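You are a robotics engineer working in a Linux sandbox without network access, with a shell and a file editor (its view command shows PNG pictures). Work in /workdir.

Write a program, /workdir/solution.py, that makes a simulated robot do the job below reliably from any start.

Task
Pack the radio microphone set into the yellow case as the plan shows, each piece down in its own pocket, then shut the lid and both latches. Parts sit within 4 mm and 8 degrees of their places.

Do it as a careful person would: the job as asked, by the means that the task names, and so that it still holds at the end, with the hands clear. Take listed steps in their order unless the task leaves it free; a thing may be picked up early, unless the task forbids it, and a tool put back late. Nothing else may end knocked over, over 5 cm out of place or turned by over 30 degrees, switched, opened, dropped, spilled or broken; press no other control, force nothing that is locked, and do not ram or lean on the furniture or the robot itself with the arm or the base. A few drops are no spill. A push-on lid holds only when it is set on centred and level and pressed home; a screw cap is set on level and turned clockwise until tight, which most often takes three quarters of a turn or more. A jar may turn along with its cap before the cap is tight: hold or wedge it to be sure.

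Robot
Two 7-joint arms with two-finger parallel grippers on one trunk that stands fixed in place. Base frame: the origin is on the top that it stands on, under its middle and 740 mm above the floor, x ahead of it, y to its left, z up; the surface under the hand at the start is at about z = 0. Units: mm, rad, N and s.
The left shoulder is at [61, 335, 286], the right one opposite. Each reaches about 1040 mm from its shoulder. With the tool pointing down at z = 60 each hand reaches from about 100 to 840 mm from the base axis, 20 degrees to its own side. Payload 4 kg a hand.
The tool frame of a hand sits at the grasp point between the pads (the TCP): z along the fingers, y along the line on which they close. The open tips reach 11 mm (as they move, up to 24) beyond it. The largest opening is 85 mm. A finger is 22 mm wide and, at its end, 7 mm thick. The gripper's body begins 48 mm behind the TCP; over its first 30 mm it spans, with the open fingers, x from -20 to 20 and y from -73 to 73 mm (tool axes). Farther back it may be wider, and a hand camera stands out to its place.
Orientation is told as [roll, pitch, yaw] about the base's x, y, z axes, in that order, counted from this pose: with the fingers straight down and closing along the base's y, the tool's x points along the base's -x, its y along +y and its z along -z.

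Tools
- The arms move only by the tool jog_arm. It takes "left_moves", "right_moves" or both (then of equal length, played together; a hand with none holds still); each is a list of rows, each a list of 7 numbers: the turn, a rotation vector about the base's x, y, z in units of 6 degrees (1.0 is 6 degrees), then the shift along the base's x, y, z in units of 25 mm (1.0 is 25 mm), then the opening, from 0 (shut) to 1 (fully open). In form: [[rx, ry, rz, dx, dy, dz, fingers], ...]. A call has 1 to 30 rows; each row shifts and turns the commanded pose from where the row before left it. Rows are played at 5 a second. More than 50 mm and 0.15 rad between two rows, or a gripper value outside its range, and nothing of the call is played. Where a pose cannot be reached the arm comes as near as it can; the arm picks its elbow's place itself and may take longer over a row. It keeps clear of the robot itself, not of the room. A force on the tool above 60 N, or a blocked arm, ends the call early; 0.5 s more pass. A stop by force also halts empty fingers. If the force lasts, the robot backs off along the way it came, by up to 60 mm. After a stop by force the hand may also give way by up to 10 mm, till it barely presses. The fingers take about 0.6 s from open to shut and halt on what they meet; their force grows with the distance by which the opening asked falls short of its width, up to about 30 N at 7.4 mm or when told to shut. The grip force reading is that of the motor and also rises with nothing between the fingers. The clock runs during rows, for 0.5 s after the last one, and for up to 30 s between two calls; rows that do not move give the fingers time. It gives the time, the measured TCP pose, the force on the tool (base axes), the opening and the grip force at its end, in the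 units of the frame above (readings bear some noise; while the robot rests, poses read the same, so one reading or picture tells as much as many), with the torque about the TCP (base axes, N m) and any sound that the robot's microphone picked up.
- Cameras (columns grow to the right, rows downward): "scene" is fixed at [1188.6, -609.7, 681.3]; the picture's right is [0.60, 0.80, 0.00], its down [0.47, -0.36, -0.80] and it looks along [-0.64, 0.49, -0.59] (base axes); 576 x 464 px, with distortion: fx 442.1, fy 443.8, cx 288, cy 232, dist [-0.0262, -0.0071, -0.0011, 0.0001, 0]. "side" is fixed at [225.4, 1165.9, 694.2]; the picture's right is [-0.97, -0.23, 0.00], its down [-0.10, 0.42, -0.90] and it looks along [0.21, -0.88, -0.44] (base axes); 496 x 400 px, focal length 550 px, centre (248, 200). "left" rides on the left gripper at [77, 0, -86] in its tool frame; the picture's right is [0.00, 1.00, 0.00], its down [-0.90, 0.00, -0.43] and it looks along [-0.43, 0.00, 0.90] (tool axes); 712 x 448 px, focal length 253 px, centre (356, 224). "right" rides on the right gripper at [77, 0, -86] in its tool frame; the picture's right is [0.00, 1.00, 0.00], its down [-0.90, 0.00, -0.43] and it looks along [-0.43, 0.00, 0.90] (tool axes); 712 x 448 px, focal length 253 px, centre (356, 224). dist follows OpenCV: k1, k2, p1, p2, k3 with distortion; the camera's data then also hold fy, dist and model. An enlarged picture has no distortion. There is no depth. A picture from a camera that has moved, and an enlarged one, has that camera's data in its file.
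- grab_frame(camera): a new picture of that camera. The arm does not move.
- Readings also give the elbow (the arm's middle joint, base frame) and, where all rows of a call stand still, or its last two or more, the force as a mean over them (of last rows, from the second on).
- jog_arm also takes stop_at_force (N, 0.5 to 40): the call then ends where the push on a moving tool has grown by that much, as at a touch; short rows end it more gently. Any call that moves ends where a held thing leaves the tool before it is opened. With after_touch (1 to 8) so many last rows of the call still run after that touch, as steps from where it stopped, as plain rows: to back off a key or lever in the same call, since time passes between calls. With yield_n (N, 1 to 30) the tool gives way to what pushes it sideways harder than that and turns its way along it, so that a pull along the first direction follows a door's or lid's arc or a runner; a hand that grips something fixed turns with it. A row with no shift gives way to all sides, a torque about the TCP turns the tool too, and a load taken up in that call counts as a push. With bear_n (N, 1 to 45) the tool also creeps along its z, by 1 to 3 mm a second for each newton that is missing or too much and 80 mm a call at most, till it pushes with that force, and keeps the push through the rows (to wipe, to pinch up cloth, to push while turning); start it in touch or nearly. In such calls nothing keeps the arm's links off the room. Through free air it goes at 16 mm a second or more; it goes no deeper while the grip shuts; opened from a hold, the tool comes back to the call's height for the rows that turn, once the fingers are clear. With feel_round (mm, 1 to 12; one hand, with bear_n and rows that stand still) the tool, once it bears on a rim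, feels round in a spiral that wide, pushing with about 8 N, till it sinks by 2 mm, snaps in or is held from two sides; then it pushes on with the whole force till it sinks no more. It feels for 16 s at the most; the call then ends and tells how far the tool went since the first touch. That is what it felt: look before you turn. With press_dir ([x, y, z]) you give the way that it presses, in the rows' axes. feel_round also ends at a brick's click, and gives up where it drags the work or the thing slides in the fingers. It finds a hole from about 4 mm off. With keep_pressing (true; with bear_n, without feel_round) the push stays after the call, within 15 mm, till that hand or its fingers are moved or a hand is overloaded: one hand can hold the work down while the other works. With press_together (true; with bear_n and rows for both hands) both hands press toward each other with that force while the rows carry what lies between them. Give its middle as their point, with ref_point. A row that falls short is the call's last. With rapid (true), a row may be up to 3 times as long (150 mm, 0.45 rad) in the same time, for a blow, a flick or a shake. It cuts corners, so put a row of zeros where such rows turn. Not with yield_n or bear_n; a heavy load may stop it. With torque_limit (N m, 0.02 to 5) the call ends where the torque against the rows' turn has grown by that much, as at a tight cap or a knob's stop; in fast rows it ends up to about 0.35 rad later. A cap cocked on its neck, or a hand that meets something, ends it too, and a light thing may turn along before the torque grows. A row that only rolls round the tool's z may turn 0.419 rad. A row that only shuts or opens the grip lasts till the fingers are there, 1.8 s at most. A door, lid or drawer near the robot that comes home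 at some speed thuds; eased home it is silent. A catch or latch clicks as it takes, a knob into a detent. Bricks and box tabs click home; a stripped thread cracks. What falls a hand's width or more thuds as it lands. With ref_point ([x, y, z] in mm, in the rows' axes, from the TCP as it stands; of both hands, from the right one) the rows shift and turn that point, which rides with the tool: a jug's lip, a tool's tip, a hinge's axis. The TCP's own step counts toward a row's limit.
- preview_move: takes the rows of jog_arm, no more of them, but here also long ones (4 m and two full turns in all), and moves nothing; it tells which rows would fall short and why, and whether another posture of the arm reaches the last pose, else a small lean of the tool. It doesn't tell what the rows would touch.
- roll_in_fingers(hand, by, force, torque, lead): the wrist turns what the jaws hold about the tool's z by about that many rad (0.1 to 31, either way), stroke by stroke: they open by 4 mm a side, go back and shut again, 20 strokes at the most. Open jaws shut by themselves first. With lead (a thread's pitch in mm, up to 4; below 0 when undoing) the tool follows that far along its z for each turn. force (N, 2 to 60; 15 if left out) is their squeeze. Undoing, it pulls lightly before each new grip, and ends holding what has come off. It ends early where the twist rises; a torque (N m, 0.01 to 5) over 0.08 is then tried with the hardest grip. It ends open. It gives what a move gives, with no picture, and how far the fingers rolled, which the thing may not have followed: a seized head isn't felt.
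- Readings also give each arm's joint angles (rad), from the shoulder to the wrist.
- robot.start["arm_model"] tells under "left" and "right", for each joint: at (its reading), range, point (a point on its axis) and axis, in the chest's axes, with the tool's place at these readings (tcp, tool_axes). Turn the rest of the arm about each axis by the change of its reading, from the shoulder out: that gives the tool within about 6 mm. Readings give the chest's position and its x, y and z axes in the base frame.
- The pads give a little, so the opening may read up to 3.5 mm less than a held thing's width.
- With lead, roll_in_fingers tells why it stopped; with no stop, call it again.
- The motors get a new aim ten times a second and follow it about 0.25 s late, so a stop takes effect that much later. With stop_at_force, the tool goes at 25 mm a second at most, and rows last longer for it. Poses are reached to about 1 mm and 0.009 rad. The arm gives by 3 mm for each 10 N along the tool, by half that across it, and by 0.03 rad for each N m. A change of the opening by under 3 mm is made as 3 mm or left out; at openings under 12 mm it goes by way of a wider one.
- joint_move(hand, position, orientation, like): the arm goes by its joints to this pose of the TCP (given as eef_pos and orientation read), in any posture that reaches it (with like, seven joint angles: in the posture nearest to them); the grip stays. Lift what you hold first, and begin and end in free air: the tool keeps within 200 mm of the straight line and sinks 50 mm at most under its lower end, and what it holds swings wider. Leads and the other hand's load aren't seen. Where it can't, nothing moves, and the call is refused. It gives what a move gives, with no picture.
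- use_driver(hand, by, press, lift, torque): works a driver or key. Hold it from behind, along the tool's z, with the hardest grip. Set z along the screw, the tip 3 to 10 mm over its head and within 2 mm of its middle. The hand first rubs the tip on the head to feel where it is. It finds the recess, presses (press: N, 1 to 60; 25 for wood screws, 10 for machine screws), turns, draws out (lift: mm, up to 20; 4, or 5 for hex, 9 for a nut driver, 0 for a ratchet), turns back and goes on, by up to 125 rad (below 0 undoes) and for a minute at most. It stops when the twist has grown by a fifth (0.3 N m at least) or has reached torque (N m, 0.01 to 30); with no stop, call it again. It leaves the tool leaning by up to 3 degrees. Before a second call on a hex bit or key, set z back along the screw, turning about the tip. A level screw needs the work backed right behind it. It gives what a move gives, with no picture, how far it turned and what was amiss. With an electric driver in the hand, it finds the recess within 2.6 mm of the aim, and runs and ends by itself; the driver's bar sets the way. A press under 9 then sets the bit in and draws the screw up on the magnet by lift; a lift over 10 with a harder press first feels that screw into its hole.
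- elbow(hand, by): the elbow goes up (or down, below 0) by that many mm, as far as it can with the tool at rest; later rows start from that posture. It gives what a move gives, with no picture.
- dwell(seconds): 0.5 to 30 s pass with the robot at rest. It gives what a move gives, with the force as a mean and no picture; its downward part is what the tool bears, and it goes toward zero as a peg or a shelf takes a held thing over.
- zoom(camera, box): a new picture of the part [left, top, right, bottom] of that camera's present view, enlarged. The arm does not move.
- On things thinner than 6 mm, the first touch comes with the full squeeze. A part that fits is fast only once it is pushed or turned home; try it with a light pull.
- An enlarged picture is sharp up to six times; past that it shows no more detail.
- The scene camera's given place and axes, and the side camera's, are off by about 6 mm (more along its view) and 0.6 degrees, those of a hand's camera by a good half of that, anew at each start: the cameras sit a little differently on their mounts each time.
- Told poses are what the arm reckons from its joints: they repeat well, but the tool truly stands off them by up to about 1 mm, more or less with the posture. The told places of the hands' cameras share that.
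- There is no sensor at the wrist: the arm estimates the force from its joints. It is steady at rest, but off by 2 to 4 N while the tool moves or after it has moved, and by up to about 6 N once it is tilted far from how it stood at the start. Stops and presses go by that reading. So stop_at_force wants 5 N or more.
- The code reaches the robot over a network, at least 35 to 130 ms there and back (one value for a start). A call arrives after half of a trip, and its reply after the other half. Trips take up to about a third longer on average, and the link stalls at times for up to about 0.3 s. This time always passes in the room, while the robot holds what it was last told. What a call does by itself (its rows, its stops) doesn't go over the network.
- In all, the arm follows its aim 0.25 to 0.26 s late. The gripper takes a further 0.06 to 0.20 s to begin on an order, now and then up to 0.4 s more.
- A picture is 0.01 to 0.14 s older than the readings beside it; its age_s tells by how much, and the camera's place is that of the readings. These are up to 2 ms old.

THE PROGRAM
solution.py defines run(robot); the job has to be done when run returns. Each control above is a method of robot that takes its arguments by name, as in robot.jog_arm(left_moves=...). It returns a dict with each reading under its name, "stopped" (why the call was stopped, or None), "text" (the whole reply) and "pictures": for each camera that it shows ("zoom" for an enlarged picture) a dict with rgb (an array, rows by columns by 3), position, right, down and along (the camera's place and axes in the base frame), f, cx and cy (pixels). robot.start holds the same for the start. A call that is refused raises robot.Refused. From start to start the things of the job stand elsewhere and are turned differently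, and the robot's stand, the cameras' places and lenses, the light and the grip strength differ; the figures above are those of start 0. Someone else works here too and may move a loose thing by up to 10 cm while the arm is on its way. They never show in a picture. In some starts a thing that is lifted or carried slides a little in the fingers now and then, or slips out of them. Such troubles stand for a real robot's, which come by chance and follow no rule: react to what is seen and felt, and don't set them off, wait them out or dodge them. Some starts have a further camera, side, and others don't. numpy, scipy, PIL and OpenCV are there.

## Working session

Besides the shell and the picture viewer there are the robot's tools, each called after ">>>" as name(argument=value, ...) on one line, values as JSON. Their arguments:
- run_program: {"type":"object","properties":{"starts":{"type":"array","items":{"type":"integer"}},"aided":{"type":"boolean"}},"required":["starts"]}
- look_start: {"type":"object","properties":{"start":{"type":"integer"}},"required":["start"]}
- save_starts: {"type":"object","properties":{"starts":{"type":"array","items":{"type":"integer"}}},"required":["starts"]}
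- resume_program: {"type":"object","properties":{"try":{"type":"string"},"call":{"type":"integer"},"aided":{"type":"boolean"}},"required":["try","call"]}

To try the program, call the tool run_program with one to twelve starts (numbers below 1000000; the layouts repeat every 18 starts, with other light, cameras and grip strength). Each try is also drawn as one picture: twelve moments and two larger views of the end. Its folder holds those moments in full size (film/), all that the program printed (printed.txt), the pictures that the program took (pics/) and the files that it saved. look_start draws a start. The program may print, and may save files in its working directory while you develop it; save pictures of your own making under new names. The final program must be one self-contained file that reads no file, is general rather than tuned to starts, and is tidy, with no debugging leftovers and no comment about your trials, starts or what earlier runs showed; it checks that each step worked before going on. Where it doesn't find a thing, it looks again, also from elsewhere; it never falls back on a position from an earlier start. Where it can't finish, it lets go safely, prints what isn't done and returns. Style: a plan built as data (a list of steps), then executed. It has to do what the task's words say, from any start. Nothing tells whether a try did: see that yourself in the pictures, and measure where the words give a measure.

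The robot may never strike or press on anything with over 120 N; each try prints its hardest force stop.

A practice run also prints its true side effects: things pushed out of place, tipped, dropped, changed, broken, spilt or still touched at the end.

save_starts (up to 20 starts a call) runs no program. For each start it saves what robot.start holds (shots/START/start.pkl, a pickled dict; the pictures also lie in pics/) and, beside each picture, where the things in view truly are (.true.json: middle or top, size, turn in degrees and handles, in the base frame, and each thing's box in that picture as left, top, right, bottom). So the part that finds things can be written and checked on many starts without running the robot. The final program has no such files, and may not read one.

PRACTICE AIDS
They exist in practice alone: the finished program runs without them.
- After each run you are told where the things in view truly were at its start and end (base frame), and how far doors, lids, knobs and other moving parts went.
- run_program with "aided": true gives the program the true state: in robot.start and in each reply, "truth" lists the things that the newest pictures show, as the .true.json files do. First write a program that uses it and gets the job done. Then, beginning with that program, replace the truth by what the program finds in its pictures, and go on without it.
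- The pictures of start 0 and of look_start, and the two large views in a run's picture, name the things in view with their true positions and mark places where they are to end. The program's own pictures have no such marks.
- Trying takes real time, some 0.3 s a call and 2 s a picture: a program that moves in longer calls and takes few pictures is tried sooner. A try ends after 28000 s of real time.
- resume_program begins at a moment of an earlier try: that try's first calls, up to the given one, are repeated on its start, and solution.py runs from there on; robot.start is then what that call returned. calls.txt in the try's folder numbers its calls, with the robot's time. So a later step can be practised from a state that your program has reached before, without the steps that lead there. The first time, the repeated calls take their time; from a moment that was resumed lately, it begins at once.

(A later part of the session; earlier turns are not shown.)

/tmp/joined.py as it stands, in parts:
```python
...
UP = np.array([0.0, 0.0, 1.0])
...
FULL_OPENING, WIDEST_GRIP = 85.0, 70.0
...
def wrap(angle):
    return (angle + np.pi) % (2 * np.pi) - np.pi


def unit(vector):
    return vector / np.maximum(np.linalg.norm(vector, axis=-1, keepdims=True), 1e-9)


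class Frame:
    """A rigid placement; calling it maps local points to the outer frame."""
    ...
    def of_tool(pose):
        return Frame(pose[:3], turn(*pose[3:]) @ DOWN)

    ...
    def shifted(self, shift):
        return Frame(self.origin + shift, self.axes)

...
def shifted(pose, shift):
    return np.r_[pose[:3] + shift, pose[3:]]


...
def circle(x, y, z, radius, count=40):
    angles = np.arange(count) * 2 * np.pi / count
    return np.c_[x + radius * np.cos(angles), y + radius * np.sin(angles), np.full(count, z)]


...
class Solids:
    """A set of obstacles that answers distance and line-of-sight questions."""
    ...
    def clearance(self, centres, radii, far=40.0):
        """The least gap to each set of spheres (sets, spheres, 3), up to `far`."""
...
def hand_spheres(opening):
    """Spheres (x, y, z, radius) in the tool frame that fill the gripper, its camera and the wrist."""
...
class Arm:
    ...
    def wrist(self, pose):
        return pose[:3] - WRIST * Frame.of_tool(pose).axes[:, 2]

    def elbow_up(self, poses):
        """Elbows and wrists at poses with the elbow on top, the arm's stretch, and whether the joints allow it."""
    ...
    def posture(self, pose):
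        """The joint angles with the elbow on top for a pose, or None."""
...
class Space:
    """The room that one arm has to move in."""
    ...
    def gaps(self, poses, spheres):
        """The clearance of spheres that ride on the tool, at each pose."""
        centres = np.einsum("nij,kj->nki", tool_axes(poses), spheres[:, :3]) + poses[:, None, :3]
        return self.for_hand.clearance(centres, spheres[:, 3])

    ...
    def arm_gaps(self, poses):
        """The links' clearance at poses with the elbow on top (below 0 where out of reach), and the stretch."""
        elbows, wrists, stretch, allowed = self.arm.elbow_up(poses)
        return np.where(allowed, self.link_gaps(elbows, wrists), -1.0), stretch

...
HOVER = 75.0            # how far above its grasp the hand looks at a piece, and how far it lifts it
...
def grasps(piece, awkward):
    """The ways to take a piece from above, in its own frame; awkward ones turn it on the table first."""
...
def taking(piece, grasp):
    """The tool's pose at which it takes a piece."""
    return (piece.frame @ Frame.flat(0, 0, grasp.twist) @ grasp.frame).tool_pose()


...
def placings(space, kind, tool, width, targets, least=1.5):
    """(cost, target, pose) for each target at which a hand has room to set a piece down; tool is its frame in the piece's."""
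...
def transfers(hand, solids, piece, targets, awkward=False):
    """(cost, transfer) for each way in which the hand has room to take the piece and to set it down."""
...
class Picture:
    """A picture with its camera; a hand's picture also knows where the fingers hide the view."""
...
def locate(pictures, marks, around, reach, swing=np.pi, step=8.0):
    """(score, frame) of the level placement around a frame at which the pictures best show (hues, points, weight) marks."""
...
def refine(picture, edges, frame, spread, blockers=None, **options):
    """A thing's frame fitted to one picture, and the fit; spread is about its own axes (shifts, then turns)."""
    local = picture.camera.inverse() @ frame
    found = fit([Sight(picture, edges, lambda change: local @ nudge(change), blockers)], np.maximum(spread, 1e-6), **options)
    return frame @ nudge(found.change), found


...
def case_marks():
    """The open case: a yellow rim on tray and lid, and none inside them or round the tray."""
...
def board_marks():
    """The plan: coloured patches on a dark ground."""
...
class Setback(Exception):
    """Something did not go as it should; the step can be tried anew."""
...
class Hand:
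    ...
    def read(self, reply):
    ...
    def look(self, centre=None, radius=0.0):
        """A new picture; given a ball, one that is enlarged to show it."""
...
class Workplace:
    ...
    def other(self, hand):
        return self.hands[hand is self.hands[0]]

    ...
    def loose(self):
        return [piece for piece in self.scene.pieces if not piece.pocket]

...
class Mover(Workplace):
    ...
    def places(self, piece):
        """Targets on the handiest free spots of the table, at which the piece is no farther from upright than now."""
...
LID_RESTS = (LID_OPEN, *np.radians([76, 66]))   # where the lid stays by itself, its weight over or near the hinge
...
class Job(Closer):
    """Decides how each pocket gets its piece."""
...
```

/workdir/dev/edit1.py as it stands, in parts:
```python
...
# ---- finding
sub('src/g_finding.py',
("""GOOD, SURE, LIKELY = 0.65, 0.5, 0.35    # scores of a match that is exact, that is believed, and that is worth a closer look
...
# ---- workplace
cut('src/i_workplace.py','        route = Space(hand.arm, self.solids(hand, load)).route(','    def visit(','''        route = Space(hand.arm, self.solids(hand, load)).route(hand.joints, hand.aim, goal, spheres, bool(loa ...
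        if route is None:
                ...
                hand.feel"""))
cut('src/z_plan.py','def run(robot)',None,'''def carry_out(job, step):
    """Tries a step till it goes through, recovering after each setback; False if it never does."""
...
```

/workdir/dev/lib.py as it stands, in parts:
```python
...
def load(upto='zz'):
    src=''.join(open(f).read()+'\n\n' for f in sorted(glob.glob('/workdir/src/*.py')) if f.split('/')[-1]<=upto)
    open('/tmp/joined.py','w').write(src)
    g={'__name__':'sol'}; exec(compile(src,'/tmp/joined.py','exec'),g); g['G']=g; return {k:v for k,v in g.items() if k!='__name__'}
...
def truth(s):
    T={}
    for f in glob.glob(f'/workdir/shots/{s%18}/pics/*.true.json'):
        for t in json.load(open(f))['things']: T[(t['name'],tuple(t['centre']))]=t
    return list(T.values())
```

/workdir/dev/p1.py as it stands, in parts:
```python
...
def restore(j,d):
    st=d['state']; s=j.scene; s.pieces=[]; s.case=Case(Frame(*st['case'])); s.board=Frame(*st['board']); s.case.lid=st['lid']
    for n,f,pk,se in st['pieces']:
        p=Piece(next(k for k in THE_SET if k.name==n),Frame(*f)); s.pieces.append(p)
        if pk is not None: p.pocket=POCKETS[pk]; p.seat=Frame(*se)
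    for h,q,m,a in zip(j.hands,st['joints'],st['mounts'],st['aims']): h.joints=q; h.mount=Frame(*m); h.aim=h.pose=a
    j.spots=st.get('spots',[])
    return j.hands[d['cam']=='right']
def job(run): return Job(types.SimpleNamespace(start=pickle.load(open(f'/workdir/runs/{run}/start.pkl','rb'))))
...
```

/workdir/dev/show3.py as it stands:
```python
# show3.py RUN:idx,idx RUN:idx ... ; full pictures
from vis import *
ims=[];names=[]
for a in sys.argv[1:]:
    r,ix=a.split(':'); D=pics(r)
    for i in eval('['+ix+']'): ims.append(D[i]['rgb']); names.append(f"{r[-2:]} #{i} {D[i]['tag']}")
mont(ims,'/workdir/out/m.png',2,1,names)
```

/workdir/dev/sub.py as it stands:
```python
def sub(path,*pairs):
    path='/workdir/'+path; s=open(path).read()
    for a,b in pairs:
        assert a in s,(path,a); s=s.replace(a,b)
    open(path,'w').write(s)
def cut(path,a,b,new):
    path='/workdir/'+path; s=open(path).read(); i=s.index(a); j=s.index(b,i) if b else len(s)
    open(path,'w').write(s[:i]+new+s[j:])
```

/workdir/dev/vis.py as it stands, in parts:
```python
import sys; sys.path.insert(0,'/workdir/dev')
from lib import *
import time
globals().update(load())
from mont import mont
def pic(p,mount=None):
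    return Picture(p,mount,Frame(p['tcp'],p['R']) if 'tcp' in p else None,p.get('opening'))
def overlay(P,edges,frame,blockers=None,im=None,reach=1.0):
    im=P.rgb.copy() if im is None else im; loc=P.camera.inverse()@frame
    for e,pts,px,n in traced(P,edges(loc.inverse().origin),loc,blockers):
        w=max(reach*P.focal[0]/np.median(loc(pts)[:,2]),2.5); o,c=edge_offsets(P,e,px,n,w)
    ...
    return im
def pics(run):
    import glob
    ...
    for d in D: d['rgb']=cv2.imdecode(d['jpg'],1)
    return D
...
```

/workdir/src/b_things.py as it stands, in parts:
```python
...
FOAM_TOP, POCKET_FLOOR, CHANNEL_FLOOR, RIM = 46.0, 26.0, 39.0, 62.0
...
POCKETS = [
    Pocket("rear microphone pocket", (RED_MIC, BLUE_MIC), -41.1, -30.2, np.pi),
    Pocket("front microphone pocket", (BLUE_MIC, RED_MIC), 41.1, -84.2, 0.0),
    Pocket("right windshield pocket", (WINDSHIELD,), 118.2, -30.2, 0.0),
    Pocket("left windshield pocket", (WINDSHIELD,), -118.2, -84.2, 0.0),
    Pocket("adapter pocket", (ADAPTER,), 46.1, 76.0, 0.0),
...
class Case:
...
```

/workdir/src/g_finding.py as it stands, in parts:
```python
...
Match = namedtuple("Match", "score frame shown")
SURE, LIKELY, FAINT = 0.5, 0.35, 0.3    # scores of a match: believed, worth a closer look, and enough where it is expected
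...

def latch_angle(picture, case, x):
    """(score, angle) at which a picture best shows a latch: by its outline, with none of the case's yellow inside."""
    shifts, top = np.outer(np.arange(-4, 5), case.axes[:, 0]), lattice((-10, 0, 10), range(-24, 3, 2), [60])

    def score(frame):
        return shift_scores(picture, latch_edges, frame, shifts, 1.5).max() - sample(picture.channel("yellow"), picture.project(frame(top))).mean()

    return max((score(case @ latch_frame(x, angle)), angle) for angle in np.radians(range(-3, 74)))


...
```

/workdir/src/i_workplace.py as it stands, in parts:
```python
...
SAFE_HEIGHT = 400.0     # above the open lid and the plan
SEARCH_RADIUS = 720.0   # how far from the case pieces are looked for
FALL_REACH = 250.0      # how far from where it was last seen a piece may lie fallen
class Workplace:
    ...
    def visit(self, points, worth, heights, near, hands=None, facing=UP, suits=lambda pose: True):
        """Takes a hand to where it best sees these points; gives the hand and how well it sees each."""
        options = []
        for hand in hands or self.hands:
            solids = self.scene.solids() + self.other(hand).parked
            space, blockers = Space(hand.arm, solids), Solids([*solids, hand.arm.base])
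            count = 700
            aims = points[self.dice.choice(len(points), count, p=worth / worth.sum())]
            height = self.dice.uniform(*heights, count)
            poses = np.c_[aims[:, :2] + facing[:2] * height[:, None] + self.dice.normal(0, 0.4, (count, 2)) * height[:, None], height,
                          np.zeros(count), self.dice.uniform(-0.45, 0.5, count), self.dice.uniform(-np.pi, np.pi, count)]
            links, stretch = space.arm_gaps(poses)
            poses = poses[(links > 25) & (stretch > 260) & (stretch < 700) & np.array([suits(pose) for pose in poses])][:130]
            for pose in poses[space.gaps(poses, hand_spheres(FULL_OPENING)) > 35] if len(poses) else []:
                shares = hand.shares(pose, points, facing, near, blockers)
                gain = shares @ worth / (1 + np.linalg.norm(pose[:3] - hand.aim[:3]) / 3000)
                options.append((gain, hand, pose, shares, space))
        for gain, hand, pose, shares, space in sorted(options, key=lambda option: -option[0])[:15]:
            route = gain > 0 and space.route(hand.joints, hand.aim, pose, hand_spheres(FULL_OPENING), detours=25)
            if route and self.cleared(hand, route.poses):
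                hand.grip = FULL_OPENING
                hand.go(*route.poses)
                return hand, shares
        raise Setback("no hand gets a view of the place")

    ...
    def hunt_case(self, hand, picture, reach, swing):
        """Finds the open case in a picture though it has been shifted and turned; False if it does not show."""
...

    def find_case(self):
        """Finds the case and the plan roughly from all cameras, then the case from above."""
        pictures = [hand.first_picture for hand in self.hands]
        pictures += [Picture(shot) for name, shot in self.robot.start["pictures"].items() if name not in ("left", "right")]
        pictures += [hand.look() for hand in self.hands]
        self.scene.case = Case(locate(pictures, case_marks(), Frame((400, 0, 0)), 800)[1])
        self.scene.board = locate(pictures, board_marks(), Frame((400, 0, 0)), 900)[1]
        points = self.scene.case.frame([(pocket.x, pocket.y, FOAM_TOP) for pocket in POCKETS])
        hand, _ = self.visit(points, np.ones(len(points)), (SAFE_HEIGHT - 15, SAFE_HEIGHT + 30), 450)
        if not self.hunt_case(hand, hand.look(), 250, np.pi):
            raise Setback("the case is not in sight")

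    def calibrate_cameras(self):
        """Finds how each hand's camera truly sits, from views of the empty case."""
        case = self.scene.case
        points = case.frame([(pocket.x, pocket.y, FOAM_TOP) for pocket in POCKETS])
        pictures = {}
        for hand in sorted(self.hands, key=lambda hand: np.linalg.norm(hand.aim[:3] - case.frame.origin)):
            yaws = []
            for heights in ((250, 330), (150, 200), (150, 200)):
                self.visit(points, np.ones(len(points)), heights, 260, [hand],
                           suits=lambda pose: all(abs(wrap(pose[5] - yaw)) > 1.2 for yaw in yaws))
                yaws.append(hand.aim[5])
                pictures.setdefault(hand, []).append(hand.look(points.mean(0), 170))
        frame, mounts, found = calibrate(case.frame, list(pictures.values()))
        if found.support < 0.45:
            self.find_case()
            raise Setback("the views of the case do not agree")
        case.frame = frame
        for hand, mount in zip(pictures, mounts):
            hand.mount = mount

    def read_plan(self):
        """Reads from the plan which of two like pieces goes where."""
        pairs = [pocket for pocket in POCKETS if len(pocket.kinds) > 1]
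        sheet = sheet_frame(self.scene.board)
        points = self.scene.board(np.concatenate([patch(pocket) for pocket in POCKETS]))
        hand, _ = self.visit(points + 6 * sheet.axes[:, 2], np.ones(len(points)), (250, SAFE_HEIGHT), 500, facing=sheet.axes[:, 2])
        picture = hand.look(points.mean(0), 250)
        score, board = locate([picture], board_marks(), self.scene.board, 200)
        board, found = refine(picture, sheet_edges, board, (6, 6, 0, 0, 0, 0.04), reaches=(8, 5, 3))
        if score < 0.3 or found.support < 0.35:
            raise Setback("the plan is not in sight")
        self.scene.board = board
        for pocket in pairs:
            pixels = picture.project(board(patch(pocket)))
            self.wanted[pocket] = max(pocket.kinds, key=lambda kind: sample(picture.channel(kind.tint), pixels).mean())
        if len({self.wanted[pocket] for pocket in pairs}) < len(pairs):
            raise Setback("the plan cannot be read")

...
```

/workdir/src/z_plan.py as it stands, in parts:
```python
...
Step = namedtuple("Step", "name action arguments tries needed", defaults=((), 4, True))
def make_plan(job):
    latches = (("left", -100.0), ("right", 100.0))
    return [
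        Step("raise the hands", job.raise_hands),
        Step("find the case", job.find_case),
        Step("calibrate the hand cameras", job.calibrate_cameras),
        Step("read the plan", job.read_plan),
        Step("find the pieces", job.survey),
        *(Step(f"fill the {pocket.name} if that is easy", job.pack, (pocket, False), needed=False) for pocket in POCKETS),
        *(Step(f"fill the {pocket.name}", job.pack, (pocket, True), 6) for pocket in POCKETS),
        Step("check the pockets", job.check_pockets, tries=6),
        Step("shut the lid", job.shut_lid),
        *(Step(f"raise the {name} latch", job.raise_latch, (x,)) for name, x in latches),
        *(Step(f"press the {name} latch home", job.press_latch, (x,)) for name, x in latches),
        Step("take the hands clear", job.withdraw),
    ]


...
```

View /workdir/out/m.png

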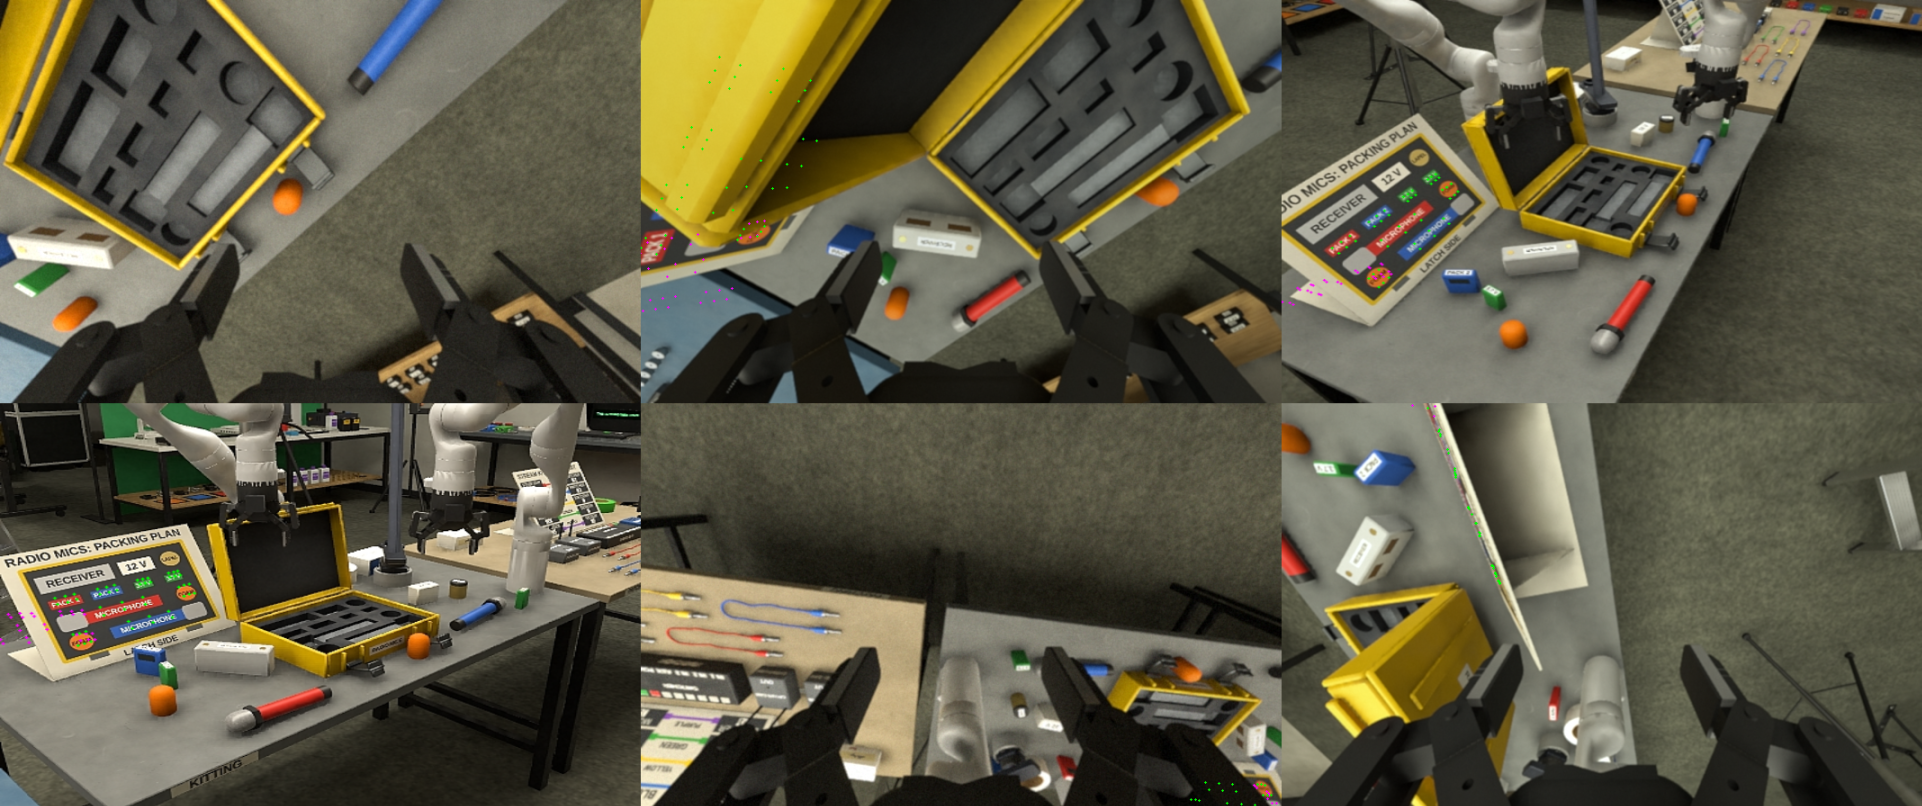

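```bash
cd /workdir/dev; cat > c6.py <<'E'
from p1 import *
import glob
files=[f'/workdir/shots/{s}/start.pkl' for s in range(18)]+sorted(glob.glob('/workdir/runs/022*/start.pkl'))
for f in files:
    st=pickle.load(open(f,'rb')); s=int(f.split('/')[-2].split('start')[-1])
    T=st.get('truth') or truth(s)
    tb=[t for t in T if 'plan' in t['name']][0]; tc=[t for t in T if t['name']=='yellow case'][0]
    out=f'{s:3d}'
    j=Job(types.SimpleNamespace(start=st))
    for n,p in [(n,Picture(x)) for n,x in st['pictures'].items() if n in('scene','side')]:
        sc,b=locate([p], board_marks(), Frame((400, 0, 0)), 900)
        b2,found=refine(p, sheet_edges, b, (12, 12, 0, 0, 0, 0.06), reaches=(14, 8, 5))
        sc2,c=locate([p], case_marks(), Frame((400, 0, 0)), 800)
        e=lambda b,t:f"{np.linalg.norm((b.origin-t['centre'])[:2]):4.0f} {np.degrees(wrap(b.yaw-np.radians(t['yaw']))):4.0f}"
        out+=f" | {n:5s} B {sc:.2f} {e(b,tb)} sup {found.support:.2f} {e(b2,tb)} C {sc2:.2f} {e(c,tc)}"
    print(out,np.round(st['pictures']['scene']['position']))
E
python c6.py
```

```text
  0 | scene B 0.80    6    0 sup 1.00    6    0 C 1.13   23   -0 | side  B 0.43   29   -3 sup 0.68   24    0 C 0.96   11   -0 [1189. -610.  681.]
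  1 | scene B 0.71   21    1 sup 0.94   16   -0 C 1.15   17    0 | side  B 0.77   16    1 sup 1.00   15    0 C 0.73   55    0 [1167. -276.  856.]
  2 | scene B 0.77    6    0 sup 0.99    9   -0 C 1.15   14    1 | side  B 0.72   36    0 sup 0.92   34    1 C 0.68   71    4 [1165. -239.  854.]
  3 | scene B 0.65   12   -2 sup 0.94    8   -1 C 1.06   21   -3 | side  B 0.38    7    1 sup 0.61   13   -0 C 0.73   27    3 [1862. -489. 1063.]
  4 | scene B 0.72   23    1 sup 0.92   24    0 C 1.03   25   -2 | side  B 0.72    6    1 sup 0.98    4   -0 C 0.91   38    1 [1206.    0.  968.]
  5 | scene B 0.73   13   -0 sup 0.96    9    1 C 1.10   20    0 | side  B 0.75    5   -0 sup 0.99    2    0 C 1.01   13    0 [1173. -114.  950.]
  6 | scene B 0.67   17    0 sup 0.81   16   -0 C 1.07   13   -2 | side  B 0.46    6   -3 sup 0.69    7    0 C 1.09   19   -2 [1743. -638. 1267.]
  7 | scene B 0.38    6    0 sup 0.67    8   -1 C 1.10    7   -2 | side  B 0.79    3    0 sup 1.00    2    1 C 0.76   62    4 [  4. 144. 997.]
  8 | scene B 0.80    4   -2 sup 1.00    3    0 C 1.02   25    1 | side  B 0.70   19   -2 sup 0.95   15    1 C 0.81   44    4 [1172. -638.  724.]
  9 | scene B 0.68   10    0 sup 0.98   13    1 C 0.99   20   -0 | side  B 0.71   11    0 sup 0.97   10    1 C 0.91   31   -0 [1104. -305.  978.]
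 10 | scene B 0.77   21   -1 sup 0.98   20   -0 C 1.14   28    0 | side  B 0.77   12   -1 sup 1.00    8    0 C 0.85   24    0 [1168. -123.  876.]
 11 | scene B 0.30   50   -2 sup 0.41   40   -0 C 0.75   10  180 | side  B 0.75   10   -2 sup 0.99   12   -0 C 0.84   31    0 [451. 518. 995.]
 12 | scene B 0.71   20    2 sup 0.87   22   -0 C 0.97   26   -2 | side  B 0.57   18   -1 sup 0.74   19    0 C 0.73   35   -2 [610. 669. 824.]
 13 | scene B 0.79    8   -0 sup 0.94    8    1 C 0.98   21    0 | side  B 0.29   40   -0 sup 0.47   30   -0 C 0.98    4   -3 [1147. -409.  741.]Traceback (most recent call last):
  File "/workdir/dev/c6.py", line 7, in <module>
    tb=[t for t in T if 'plan' in t['name']][0]; tc=[t for t in T if t['name']=='yellow case'][0]
       ~~~~~~~~~~~~~~~~~~~~~~~~~~~~~~~~~~~~~^^^
IndexError: list index out of range
```

```bash
cd /workdir/dev; python - <<'E'
s=open('c6.py').read()
s=s.replace("for f in files:","for f in files[14:]:").replace("tb=[t for t in T if 'plan' in t['name']][0]","tb=([t for t in T if 'plan' in t['name']]+[dict(centre=[0,0,0],yaw=0)])[0]")
open('c6.py','w').write(s)
E
python c6.py; ls ../shots/14/pics
```

```text
 14 | scene B 0.65  797  135 sup 0.93  795  134 C 1.12   20   -1 | side  B 0.72  785  132 sup 0.79  788  132 C 0.95   13   -1 [1698. -595. 1392.]
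 15 | scene B 0.79  738  138 sup 0.99  741  139 C 1.00   16   -3 | side  B 0.78  742  138 sup 0.99  746  138 C 0.96   33    0 [1404. -166.  707.]
 16 | scene B 0.73    1   -0 sup 0.86    2    1 C 1.17    8    1 | side  B 0.20   17   -3 sup 0.40    9   -1 C 1.03   19   -2 [1137. -245.  901.]
 17 | scene B 0.75   11    0 sup 0.99    7    1 C 1.18    9    3 | side  B 0.75    4    0 sup 0.82    2    0 C 0.93   20    3 [1611. -243.  981.]
 36 | scene B 0.79    5    0 sup 1.00    6    0 C 1.13    8   -0 | side  B 0.50   14   -3 sup 0.64   13    0 C 1.05   11   -0 [1531. -443.  987.]
 38 | scene B 0.75   36    0 sup 0.98   33    0 C 1.08   38    1 | side  B 0.77   18    0 sup 0.99   16    1 C 0.83   48    1 [1436. -378. 1043.]
 39 | scene B 0.69   16   -2 sup 0.99   14   -1 C 1.03    5    0 | side  B 0.27    4    1 sup 0.46    2   -1 C 1.06   12    0 [1125. -396.  798.]
 40 | scene B 0.71   10   -2 sup 0.99    7   -0 C 1.10   17   -2 | side  B 0.75   31   -2 sup 0.97   27   -1 C 0.93   23   -2 [1500. -240. 1144.]
 42 | scene B 0.49   20   -3 sup 0.55   20   -1 C 1.12   27   -2 | side  B 0.48   44    0 sup 0.61   40    1 C 0.59   27   -2 [ 441. 1073.  827.]
 45 | scene B 0.75    4    0 sup 0.97    5   -1 C 1.15   24   -0 | side  B 0.65   10    0 sup 0.89    8    1 C 0.89   41   -0 [1228. -118.  886.]
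 47 | scene B 0.77   13    1 sup 1.00    8    1 C 1.07   10    0 | side  B 0.76   19    1 sup 1.00   17    1 C 0.79   33   -3 [1212. -432.  782.]
 48 | scene B 0.81    7    2 sup 1.00    9    1 C 1.04   12   -2 | side  B 0.61    6   -1 sup 0.69    5    0 C 1.00   17   -2 [1640. -421.  930.]
 49 | scene B 0.72   15   -0 sup 0.83    9    1 C 1.16   17    0 | side  B 0.22  598 -164 sup 0.04  595 -164 C 1.00   28   -3 [1077. -208.  891.]
 50 | scene B 0.71    2    1 sup 0.97    2    1 C 1.06    6    2 | side  B 0.74   16    1 sup 1.00   14    0 C 0.83   46    2 [1093. -502.  924.]
 52 | scene B 0.67    9    3 sup 0.73    7    1 C 1.16    5    1 | side  B 0.75   24   -0 sup 0.75   17   -0 C 1.03   11    1 [1047. -227.  985.]
 53 | scene B 0.81    6    0 sup 0.99    5    1 C 1.13   13    3 | side  B 0.72    6    0 sup 0.97    2   -0 C 0.83   25    3 [1360. -352.  692.]
000_left.json
000_left.png
000_left.true.json
000_right.json
000_right.png
000_right.true.json
000_scene.json
000_scene.png
000_scene.true.json
000_side.json
000_side.png
000_side.true.json
```

```bash
cd /workdir/dev; cat > e1.py <<'E'
from sub import *
cut('src/i_workplace.py','    def find_case','    def calibrate_cameras','''    def overviews(self):
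        """The first picture of every camera, and new ones of the fixed cameras."""
        shots = self.robot.start["pictures"]
        fixed = [name for name in shots if name not in ("left", "right")]
        return [*(hand.first_picture for hand in self.hands), *(Picture(shots[name]) for name in fixed),
                *(Picture(self.robot.grab_frame(camera=name)["pictures"][name]) for name in fixed)]

    def find_case(self):
        """Goes over the places where the overviews seem to show the case, till it is seen from above."""
        guesses = [locate([picture], case_marks(), AHEAD, 800) for picture in self.overviews()]
        for _, frame in sorted(guesses, key=lambda guess: -guess[0]):
            self.scene.case = Case(frame)
            points = frame([(pocket.x, pocket.y, FOAM_TOP) for pocket in POCKETS])
            hand, _ = self.visit(points, np.ones(len(points)), HIGH_UP, 450)
            if self.hunt_case(hand, hand.look(), 250, np.pi):
                return
        raise Setback("the case is not in sight")

    def find_plan(self):
        """Finds the plan's board in the overviews, or else by looking round from high up."""
        pictures, ring, unseen = self.overviews(), circle(*self.scene.case.frame.origin[:2], 130, 450), np.ones(40)
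        for _ in range(8):
            found = max((match_plan(picture, AHEAD, 900) for picture in pictures), key=lambda option: option.score)
            if found.score > FAINT:
                self.scene.board = found.frame
                return
            hand, shares = self.visit(ring, unseen, HIGH_UP, 600)
            pictures, unseen = [hand.look()], unseen * (1 - 0.7 * shares)
        raise Setback("the plan is not in sight")

''')
sub('src/i_workplace.py',
('''        score, board = locate([picture], board_marks(), self.scene.board, 200)
        board, found = refine(picture, sheet_edges, board, (6, 6, 0, 0, 0, 0.04), reaches=(8, 5, 3))
        if score < 0.3 or found.support < 0.35:
            raise Setback("the plan is not in sight")
''','''        score, board, _ = match_plan(picture, self.scene.board, 200)
        if score < FAINT:
            self.find_plan()
            raise Setback("the plan is not where it seemed to be")
'''),
('SEARCH_RADIUS = 720.0','HIGH_UP = (SAFE_HEIGHT - 15, SAFE_HEIGHT + 30)\nAHEAD = Frame((400, 0, 0))  # the middle of what the hands reach\nSEARCH_RADIUS = 720.0'),
("hand_spheres(FULL_OPENING), detours=25)","hand_spheres(FULL_OPENING), detours=25 * bool(self.scene.board))"),
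)
sub('src/g_finding.py',('def latch_angle','''def match_plan(picture, around, reach):
    """The best match for the plan's board: by its colours, and by how much of its drawing then fits."""
    score, board = locate([picture], board_marks(), around, reach)
    board, found = refine(picture, sheet_edges, board, (10, 10, 0, 0, 0, 0.05), reaches=(12, 8, 5, 3))
    return Match(min(score, 0.8 * found.support), board, 1.0)


def latch_angle'''))
sub('src/z_plan.py',('''        Step("calibrate''','''        Step("find the plan", job.find_plan),
        Step("calibrate'''),
('''        *(Step(f"raise the {name} latch", job.raise_latch, (x,)) for name, x in latches),
        *(Step(f"press the {name} latch home", job.press_latch, (x,)) for name, x in latches),
''','''        *(Step(f"{verb} the {name} latch", job.shut_latch, (x,), 5) for verb in ("shut", "check") for name, x in latches),
'''))
E
python e1.py; cat a1.py; grep -n "slip\|SETBACK\|FALLEN\|NONE" ../runs/022_start52/log.txt | cut -c1-230 | head -40
```

```text
from p1 import *
for run,i in(('021_start46',35),('021_start51',68)):
    D=pics(run); j=job(run); h=restore(j,D[i])
    for h in j.hands: h.aim=h.pose=h.park; h.joints=h.arm.posture(h.park); h.can=lambda p:True
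    for p in j.loose():
        if p.turns:
            t0=time.time(); T=j.places(p); c=j.choose([p],T); print(run,p.kind.name,p.turns,len(T),{tuple(t.frame.origin[:2].round()) for t in T},c and (c[0].hand.side,c[0].grasp.width,c[0].target.frame.origin.round(),c[0].target.cost),time.time()-t0)
85:[189 304s] take SETBACK the left hand was stopped (stopped in row 6 (left hand): the held thing left the tool; the commanded pose is now the measured one)
87:[190 304s] watch_load SETBACK the windshield has slipped out of the fingers
92:[213 350s] visit SETBACK no hand gets a view of the place
94:[217 355s] match_fallen   FALLEN #[40, 41, 42] windshield near [ 136. -162.   24.] 0.86 shown 0.87 [ 137. -165.   19.] up [ 0.38  0.92 -0.05] err [ 0.3 -0.2 -1. ] -3.9 tilt 92 cpu 7.5
95:[217 355s] inspect   FALLEN -> windshield turns 1 pocket None lean 93 err [ 0.3 -0.2 -1. ] -3.9 tilt 92 cpu 8.1
96:[217 355s] choose NONE 
98:[217 355s] choose NONE 
190:[461 716s] choose NONE 
193:[461 716s] choose NONE 
194:[461 716s] choose NONE 
195:[461 716s] choose NONE 
197:[464 724s] choose NONE 
199:[464 724s] choose NONE 
201:[464 724s] choose NONE 
203:[464 724s] choose NONE 
205:[464 724s] choose NONE 
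207:[464 724s] pack SETBACK no hand has room to move the windshield
209:[464 724s] choose NONE 
212:[464 724s] choose NONE 
213:[464 724s] choose NONE 
214:[464 724s] choose NONE 
216:[464 724s] choose NONE 
218:[464 724s] choose NONE 
220:[464 724s] choose NONE 
222:[464 724s] choose NONE 
224:[464 724s] choose NONE 
226:[464 724s] pack SETBACK no hand has room to move the windshield
228:[464 724s] choose NONE 
231:[464 724s] choose NONE 
232:[464 724s] choose NONE 
233:[464 724s] choose NONE 
235:[464 724s] choose NONE 
237:[464 724s] choose NONE 
239:[464 724s] choose NONE 
241:[464 724s] choose NONE 
243:[464 724s] choose NONE 
245:[464 724s] pack SETBACK no hand has room to move the windshield
247:[464 724s] choose NONE 
250:[464 724s] choose NONE 
251:[464 724s] choose NONE 
```

```bash
cd /workdir/dev; sed -n 78,96p ../runs/022_start52/log.txt | cut -c1-230; python show3.py 022_start52:37,38,39,40,41,42
```

```text
[176 277s] see_case   #36 True 0.82/353 case [ 427.5 -138.2] 136.70 err [ 0.5 -0.2] -0.3 
[176 277s] sits   #36 True windshield 0.83 shown 0.64 [-0.  -0.9 -0.1] seat-err [ 1.2 -0.2  0. ] -150.3 tilt 0 
[177 277s] choose windshield left [ 145. -110.  125.] [  -0.  -12. -389.] w42 twist 0.0 tcost 0 legs 5 cpu 1.8
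[182 295s] track   #37 windshield 1.5 0.89 shown 1.00 err [ 1.1 -0.2 -0. ] 103.5 tilt 0 
[186 300s] feel   short 0.7 [-0.1 -0.4  0.5] F [-0.4 -1.2  0.7] 
[188 303s] fingers   31 -> 32.9 9.2 
[189 304s]   STOP jog_arm stopped in row 6 (left hand): the held thing left the tool; the commanded pose is now the measured one
[189 304s] take SETBACK the left hand was stopped (stopped in row 6 (left hand): the held thing left the tool; the commanded pose is now the measured one)
[190 304s] see_held   #38 windshield 0.01 shown 0.69 moved [-0.1 -0.  -0.3] [ 0.  0. -0.] err [11.8 52.7 83.1] -21.7 tilt 92 sq 0.0 
[190 304s] watch_load SETBACK the windshield has slipped out of the fingers
[197 320s] recover  
[200 327s] visit right [  93. -103.  274.] [ 23. 175.] share 0.49 
[208 343s] visit left [104. -74. 232.] [ -18. -190.] share 0.97 
[212 350s] visit left [105. -55. 223.] [ -12. -293.] share 1.00 
[213 350s] visit SETBACK no hand gets a view of the place
[216 355s] visit left [   7. -152.  199.] [  -5. -227.] share 1.00 
[217 355s] match_fallen   FALLEN #[40, 41, 42] windshield near [ 136. -162.   24.] 0.86 shown 0.87 [ 137. -165.   19.] up [ 0.38  0.92 -0.05] err [ 0.3 -0.2 -1. ] -3.9 tilt 92 cpu 7.5
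[217 355s] inspect   FALLEN -> windshield turns 1 pocket None lean 93 err [ 0.3 -0.2 -1. ] -3.9 tilt 92 cpu 8.1
[217 355s] choose NONE 
```

View /workdir/out/m.png

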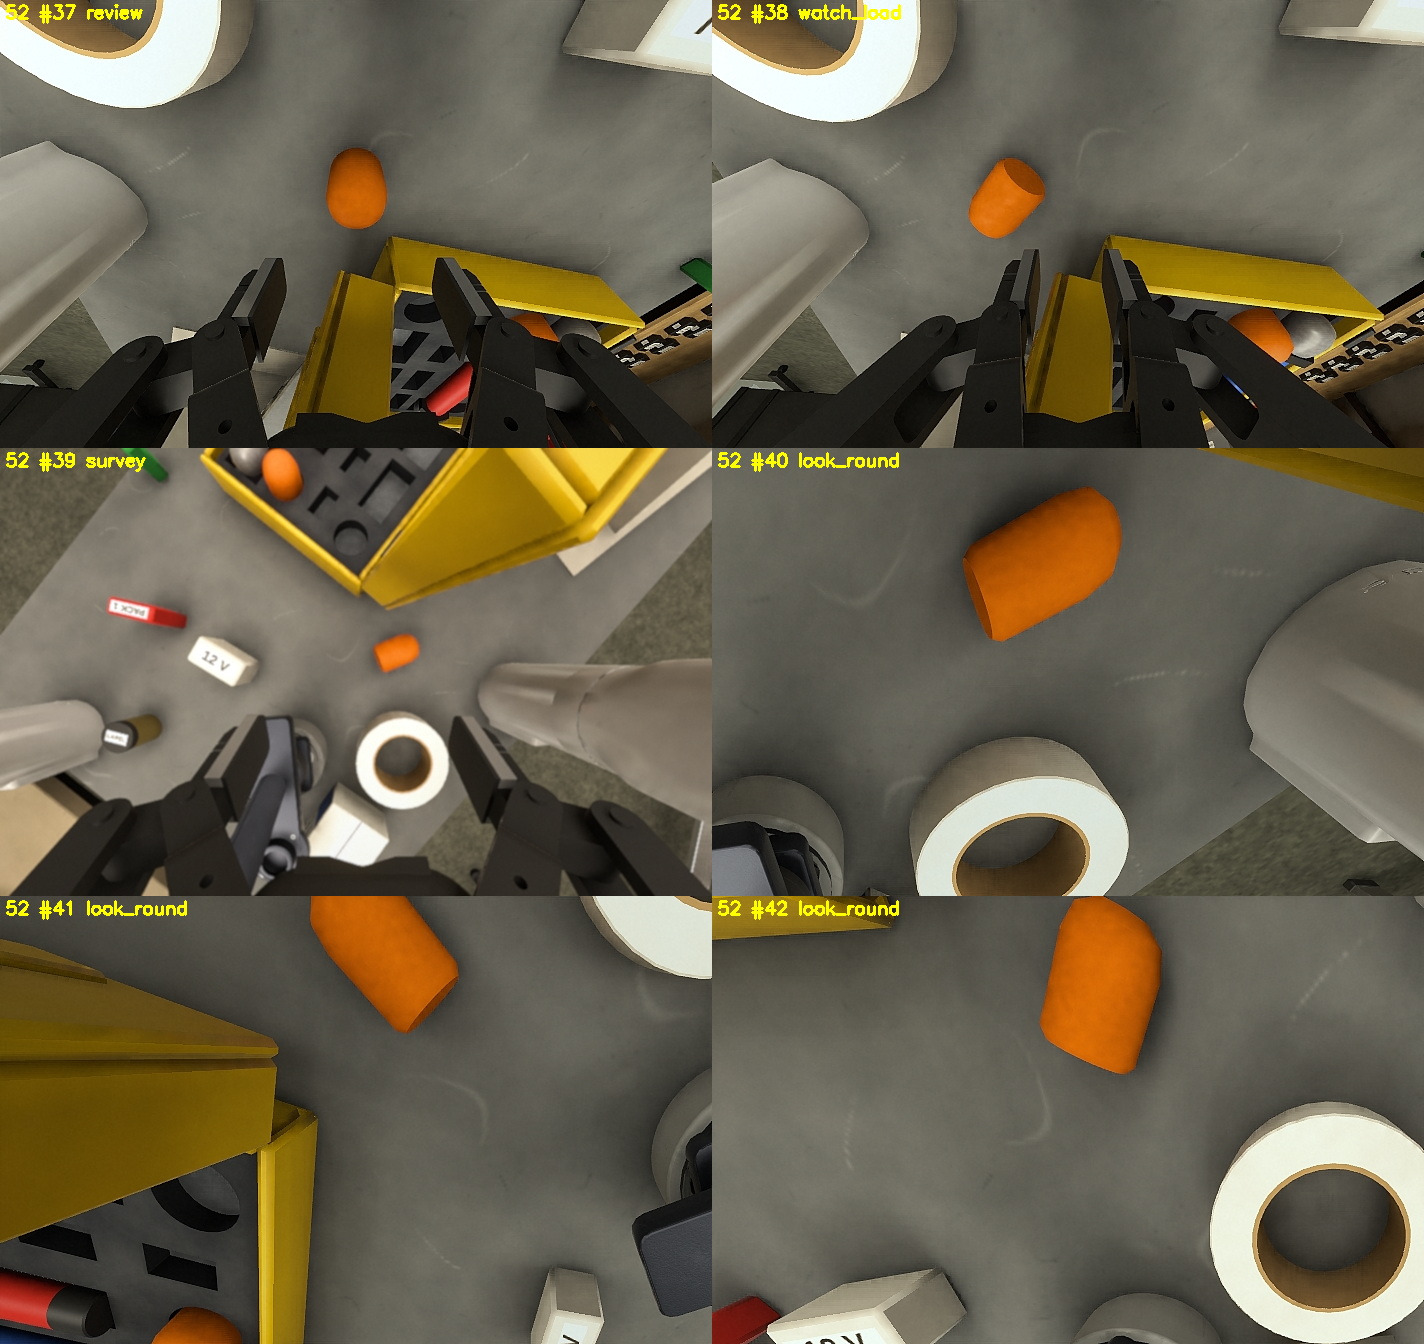

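```bash
cd /workdir/dev; cat > a2.py <<'E'
from p1 import *
run='022_start52'
D=pics(run); j=job(run); h=restore(j,D[-1])
for h in j.hands: h.aim=h.pose=h.park; h.joints=h.arm.posture(h.park); h.can=lambda p:True
print([(p.kind.name,p.frame.origin.round(),p.turns) for p in j.loose()])
p=j.loose()[0]
for lid in (*LID_RESTS,0):
  j.scene.case.lid=lid
  T=j.places(p); print('lid',np.degrees(lid),len(T),{tuple(t.frame.origin[:2].round()) for t in T})
  for hand in j.hands:
    solids=j.scene.solids(p)+j.other(hand).parked; space=Space(hand.arm,solids)
    G_=grasps(p,False); tk=np.array([taking(p,g) for g in G_])
    ok=space.arm.elbow_up(tk)[3]; hg=space.gaps(tk,hand_spheres(57)); lg=space.arm_gaps(tk)[0]
    tr=transfers(hand,solids,p,T)
    print(hand.side,len(G_),ok.sum(),(ok&(hg>3)).sum(),(ok&(hg>3)&(lg>12)).sum(),'transfers',len(tr), 'best', np.round(sorted(np.minimum(hg,lg)[ok])[-3:],1))
E
python a2.py
```

```text
[('windshield', array([ 137., -165.,   19.]), 1)]
lid 100.0 72 {(np.float64(256.0), np.float64(209.0)), (np.float64(216.0), np.float64(169.0)), (np.float64(297.0), np.float64(249.0))}
left 108 100 20 12 transfers 0 best [12.1 14.9 22.2]
right 108 36 3 3 transfers 0 best [ 3.8  7.8 11.8]
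lid 76.0 72 {(np.float64(256.0), np.float64(209.0)), (np.float64(216.0), np.float64(169.0)), (np.float64(297.0), np.float64(249.0))}
left 108 100 27 19 transfers 0 best [22.2 22.2 24.5]
right 108 36 3 3 transfers 0 best [ 5.9  7.9 11.8]
lid 66.0 72 {(np.float64(256.0), np.float64(209.0)), (np.float64(216.0), np.float64(169.0)), (np.float64(297.0), np.float64(249.0))}
left 108 100 34 26 transfers 0 best [22.2 22.2 24.5]
right 108 36 3 3 transfers 0 best [ 7.6  9.8 11.8]
lid 0.0 72 {(np.float64(256.0), np.float64(209.0)), (np.float64(216.0), np.float64(169.0)), (np.float64(297.0), np.float64(249.0))}
left 108 100 75 67 transfers 45 best [28.8 29.2 29.3]
right 108 36 12 12 transfers 39 best [17.8 19.4 25.4]
```

```bash
cd /workdir/dev; cat > a3.py <<'E'
from p1 import *
run='022_start52'
D=pics(run); j=job(run); h=restore(j,D[-1])
for h in j.hands: h.aim=h.pose=h.park; h.joints=h.arm.posture(h.park); h.can=lambda p:True
p=j.loose()[0]; hand=j.hands[0]
for lid in LID_RESTS[::2]:
    j.scene.case.lid=lid; T=j.places(p)
    solids=j.scene.solids(p)+j.other(hand).parked; space=Space(hand.arm,solids); own=Solids(p.solids())
    for g in grasps(p,False):
        take=taking(p,g)
        if not space.arm.elbow_up(take[None])[3][0]: continue
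        hg=space.gaps(take[None],hand_spheres(57))[0]; lg=space.arm_gaps(take[None])[0][0]
        if hg<3 or lg<12: continue
        sp=hand_spheres(min(85,g.width+15)); out=[]
        for rise in (UP,unit(hand.arm.wrist(take) - take[:3]) / np.cos(take[4])):
            touch=own.clearance(Frame.of_tool(take)(sp[:, :3]) + np.outer([0, 12, 25], rise)[:, None], sp[:, 3]).min()
            ps=np.array([shifted(take,s*HOVER*rise) for s in (0,.3,.55,1)])
            k=np.argmin([Solids([s]).clearance(Frame.of_tool(ps[-1])(sp[:,:3])[None],sp[:,3])[0] for s in solids])
            out.append(f'touch {touch:.1f} hand {space.gaps(ps,sp).round()} {solids[k].name} link {space.arm_gaps(ps)[0].min():.0f}')
        print(round(np.degrees(lid)),g.width,take[:3].round(),np.degrees(take[3:]).round(),out,'plac',len(placings(space,p.kind,g.frame,g.width,T)))
E
python a3.py
```

```text
100 42.0 [ 134. -156.   32.] [  0.  35. 107.] ['touch 7.3 hand [4. 4. 4. 4.] lid link 40', 'touch 7.3 hand [ 4. 12. 10. 24.] mast link 40'] plac 0
100 42.0 [ 133. -152.   39.] [  0.  35. 107.] ['touch 7.3 hand [8. 8. 9. 5.] lid link 40', 'touch 7.3 hand [ 8.  9.  8. 30.] mast link 40'] plac 0
100 42.0 [ 132. -147.   46.] [  0.  35. 107.] ['touch 8.3 hand [12. 12. 10.  7.] lid link 40', 'touch 8.3 hand [12.  8.  9. 36.] mast link 40'] plac 0
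100 60.0 [ 130. -168.   30.] [  -3.   35. -165.] ['touch 6.3 hand [ 9.  6.  3. -1.] lid link 14', 'touch 7.3 hand [ 9. 21. 17.  9.] arm base link -9'] plac 0
100 60.0 [ 126. -170.   36.] [  -3.   35. -165.] ['touch 6.7 hand [12.  9.  7.  2.] lid link 12', 'touch 7.3 hand [12. 21. 15.  9.] arm base link -11'] plac 0
100 60.0 [ 133. -167.   40.] [  3. -12.  17.] ['touch 6.8 hand [ 3. -0. -2. -6.] lid link 36', 'touch 7.3 hand [3. 5. 6. 8.] lid link 33'] plac 0
100 60.0 [ 132. -168.   47.] [  3. -12.  17.] ['touch 7.3 hand [ 4.  0. -2. -5.] lid link 36', 'touch 7.3 hand [4. 5. 6. 8.] lid link 33'] plac 0
100 60.0 [ 132. -167.   31.] [  3. -24.  16.] ['touch 6.7 hand [12. 23. 20. 16.] lid link 26', 'touch 7.3 hand [12. 30. 29. 20.] arm base link 26'] plac 0
100 60.0 [ 129. -169.   38.] [  3. -24.  16.] ['touch 6.7 hand [19. 25. 22. 18.] lid link 26', 'touch 7.3 hand [19. 30. 28. 18.] arm base link 26'] plac 0
100 60.0 [ 126. -170.   46.] [  3. -24.  16.] ['touch 7.3 hand [26. 27. 24. 20.] lid link 26', 'touch 7.3 hand [26. 29. 25. 16.] arm base link 26'] plac 0
100 60.0 [ 130. -168.   30.] [  3. -35.  15.] ['touch 6.3 hand [10. 32. 32. 32.] arm base link 14', 'touch 7.3 hand [10. 24. 17.  9.] arm base link -9'] plac 0
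100 60.0 [ 126. -170.   36.] [  3. -35.  15.] ['touch 6.7 hand [17. 31. 31. 31.] arm base link 12', 'touch 7.3 hand [17. 21. 15.  9.] arm base link -11'] plac 0
66 42.0 [ 134. -156.   32.] [  0.  35. 107.] ['touch 7.3 hand [ 8.  4.  4. 11.] lid link 40', 'touch 7.3 hand [ 8. 12. 10. 24.] mast link 40'] plac 0
66 42.0 [ 133. -152.   39.] [  0.  35. 107.] ['touch 7.3 hand [10.  8.  8. 14.] lid link 40', 'touch 7.3 hand [10.  9.  8. 30.] mast link 40'] plac 0
66 42.0 [ 132. -147.   46.] [  0.  35. 107.] ['touch 8.3 hand [12. 12. 12. 17.] lid link 40', 'touch 8.3 hand [12.  8.  9. 36.] mast link 40'] plac 0
66 42.0 [ 141. -179.   39.] [  0. -35. 107.] ['touch 7.4 hand [ 5.  6. 13. 23.] lid link 33', 'touch 7.4 hand [ 5. 13. 16.  6.] arm base link -1'] plac 0
66 42.0 [ 143. -183.   46.] [  0. -35. 107.] ['touch 8.6 hand [ 5. 10. 18. 26.] arm base link 34', 'touch 8.6 hand [ 5. 17. 13.  6.] arm base link -1'] plac 0
66 42.0 [ 141. -179.   39.] [ -0.  35. -73.] ['touch 7.4 hand [ 5.  6. 13. 23.] lid link 33', 'touch 7.4 hand [ 5. 13. 16.  6.] arm base link -1'] plac 0
66 42.0 [ 143. -183.   46.] [ -0.  35. -73.] ['touch 8.6 hand [ 5. 10. 18. 27.] lid link 34', 'touch 8.6 hand [ 5. 17. 13.  6.] arm base link -1'] plac 0
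66 60.0 [ 135. -167.   32.] [  -3.   12. -163.] ['touch 6.7 hand [ 5. 14. 21. 35.] lid link 37', 'touch 7.3 hand [ 5. 18. 29. 38.] arm link 34'] plac 0
66 60.0 [ 133. -167.   40.] [  -3.   12. -163.] ['touch 6.8 hand [ 9. 18. 26. 40.] lid link 36', 'touch 7.3 hand [ 9. 23. 34. 37.] arm link 33'] plac 0
66 60.0 [ 132. -168.   47.] [  -3.   12. -163.] ['touch 7.3 hand [14. 23. 31. 40.] table link 36', 'touch 7.3 hand [14. 27. 38. 37.] arm link 33'] plac 0
66 60.0 [ 132. -167.   31.] [  -3.   24. -164.] ['touch 6.7 hand [12. 30. 30. 32.] arm base link 26', 'touch 7.3 hand [12. 30. 30. 20.] arm base link 26'] plac 0
66 60.0 [ 129. -169.   38.] [  -3.   24. -164.] ['touch 6.7 hand [19. 30. 30. 33.] arm base link 26', 'touch 7.3 hand [19. 30. 28. 18.] arm base link 26'] plac 0
66 60.0 [ 126. -170.   46.] [  -3.   24. -164.] ['touch 7.3 hand [26. 30. 31. 33.] arm base link 26', 'touch 7.3 hand [26. 30. 25. 16.] arm base link 26'] plac 0
66 60.0 [ 130. -168.   30.] [  -3.   35. -165.] ['touch 6.3 hand [10. 33. 33. 34.] arm link 14', 'touch 7.3 hand [10. 24. 17.  9.] arm base link -9'] plac 0
66 60.0 [ 126. -170.   36.] [  -3.   35. -165.] ['touch 6.7 hand [17. 31. 31. 31.] arm base link 12', 'touch 7.3 hand [17. 21. 15.  9.] arm base link -11'] plac 0
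66 60.0 [ 137. -166.   32.] [ 3.  0. 17.] ['touch 6.7 hand [14. 23. 31. 40.] table link 40', 'touch 7.3 hand [14. 23. 31. 40.] table link 40'] plac 0
66 60.0 [ 138. -166.   40.] [ 3.  0. 17.] ['touch 6.8 hand [17. 26. 34. 40.] table link 40', 'touch 7.3 hand [17. 27. 35. 40.] table link 40'] plac 0
66 60.0 [ 138. -166.   48.] [ 3.  0. 17.] ['touch 7.3 hand [21. 30. 37. 40.] table link 40', 'touch 7.3 hand [21. 30. 38. 40.] arm base link 40'] plac 0
66 60.0 [ 135. -167.   32.] [  3. -12.  17.] ['touch 6.7 hand [13. 32. 32. 32.] arm base link 37', 'touch 7.3 hand [13. 29. 28. 25.] arm base link 34'] plac 0
66 60.0 [ 133. -167.   40.] [  3. -12.  17.] ['touch 6.8 hand [21. 31. 31. 31.] arm base link 36', 'touch 7.3 hand [21. 29. 27. 25.] arm base link 33'] plac 0
66 60.0 [ 132. -168.   47.] [  3. -12.  17.] ['touch 7.3 hand [29. 30. 30. 30.] arm link 36', 'touch 7.3 hand [29. 28. 27. 23.] arm link 33'] plac 0
66 60.0 [ 132. -167.   31.] [  3. -24.  16.] ['touch 6.7 hand [12. 30. 30. 30.] arm base link 26', 'touch 7.3 hand [12. 30. 29. 20.] arm base link 26'] plac 0
66 60.0 [ 129. -169.   38.] [  3. -24.  16.] ['touch 6.7 hand [19. 29. 29. 29.] arm base link 26', 'touch 7.3 hand [19. 30. 28. 18.] arm base link 26'] plac 0
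66 60.0 [ 126. -170.   46.] [  3. -24.  16.] ['touch 7.3 hand [26. 29. 29. 29.] arm base link 26', 'touch 7.3 hand [26. 29. 25. 16.] arm base link 26'] plac 0
66 60.0 [ 130. -168.   30.] [  3. -35.  15.] ['touch 6.3 hand [10. 32. 32. 32.] arm base link 14', 'touch 7.3 hand [10. 24. 17.  9.] arm base link -9'] plac 0
66 60.0 [ 126. -170.   36.] [  3. -35.  15.] ['touch 6.7 hand [17. 31. 31. 31.] arm base link 12', 'touch 7.3 hand [17. 21. 15.  9.] arm base link -11'] plac 0
```

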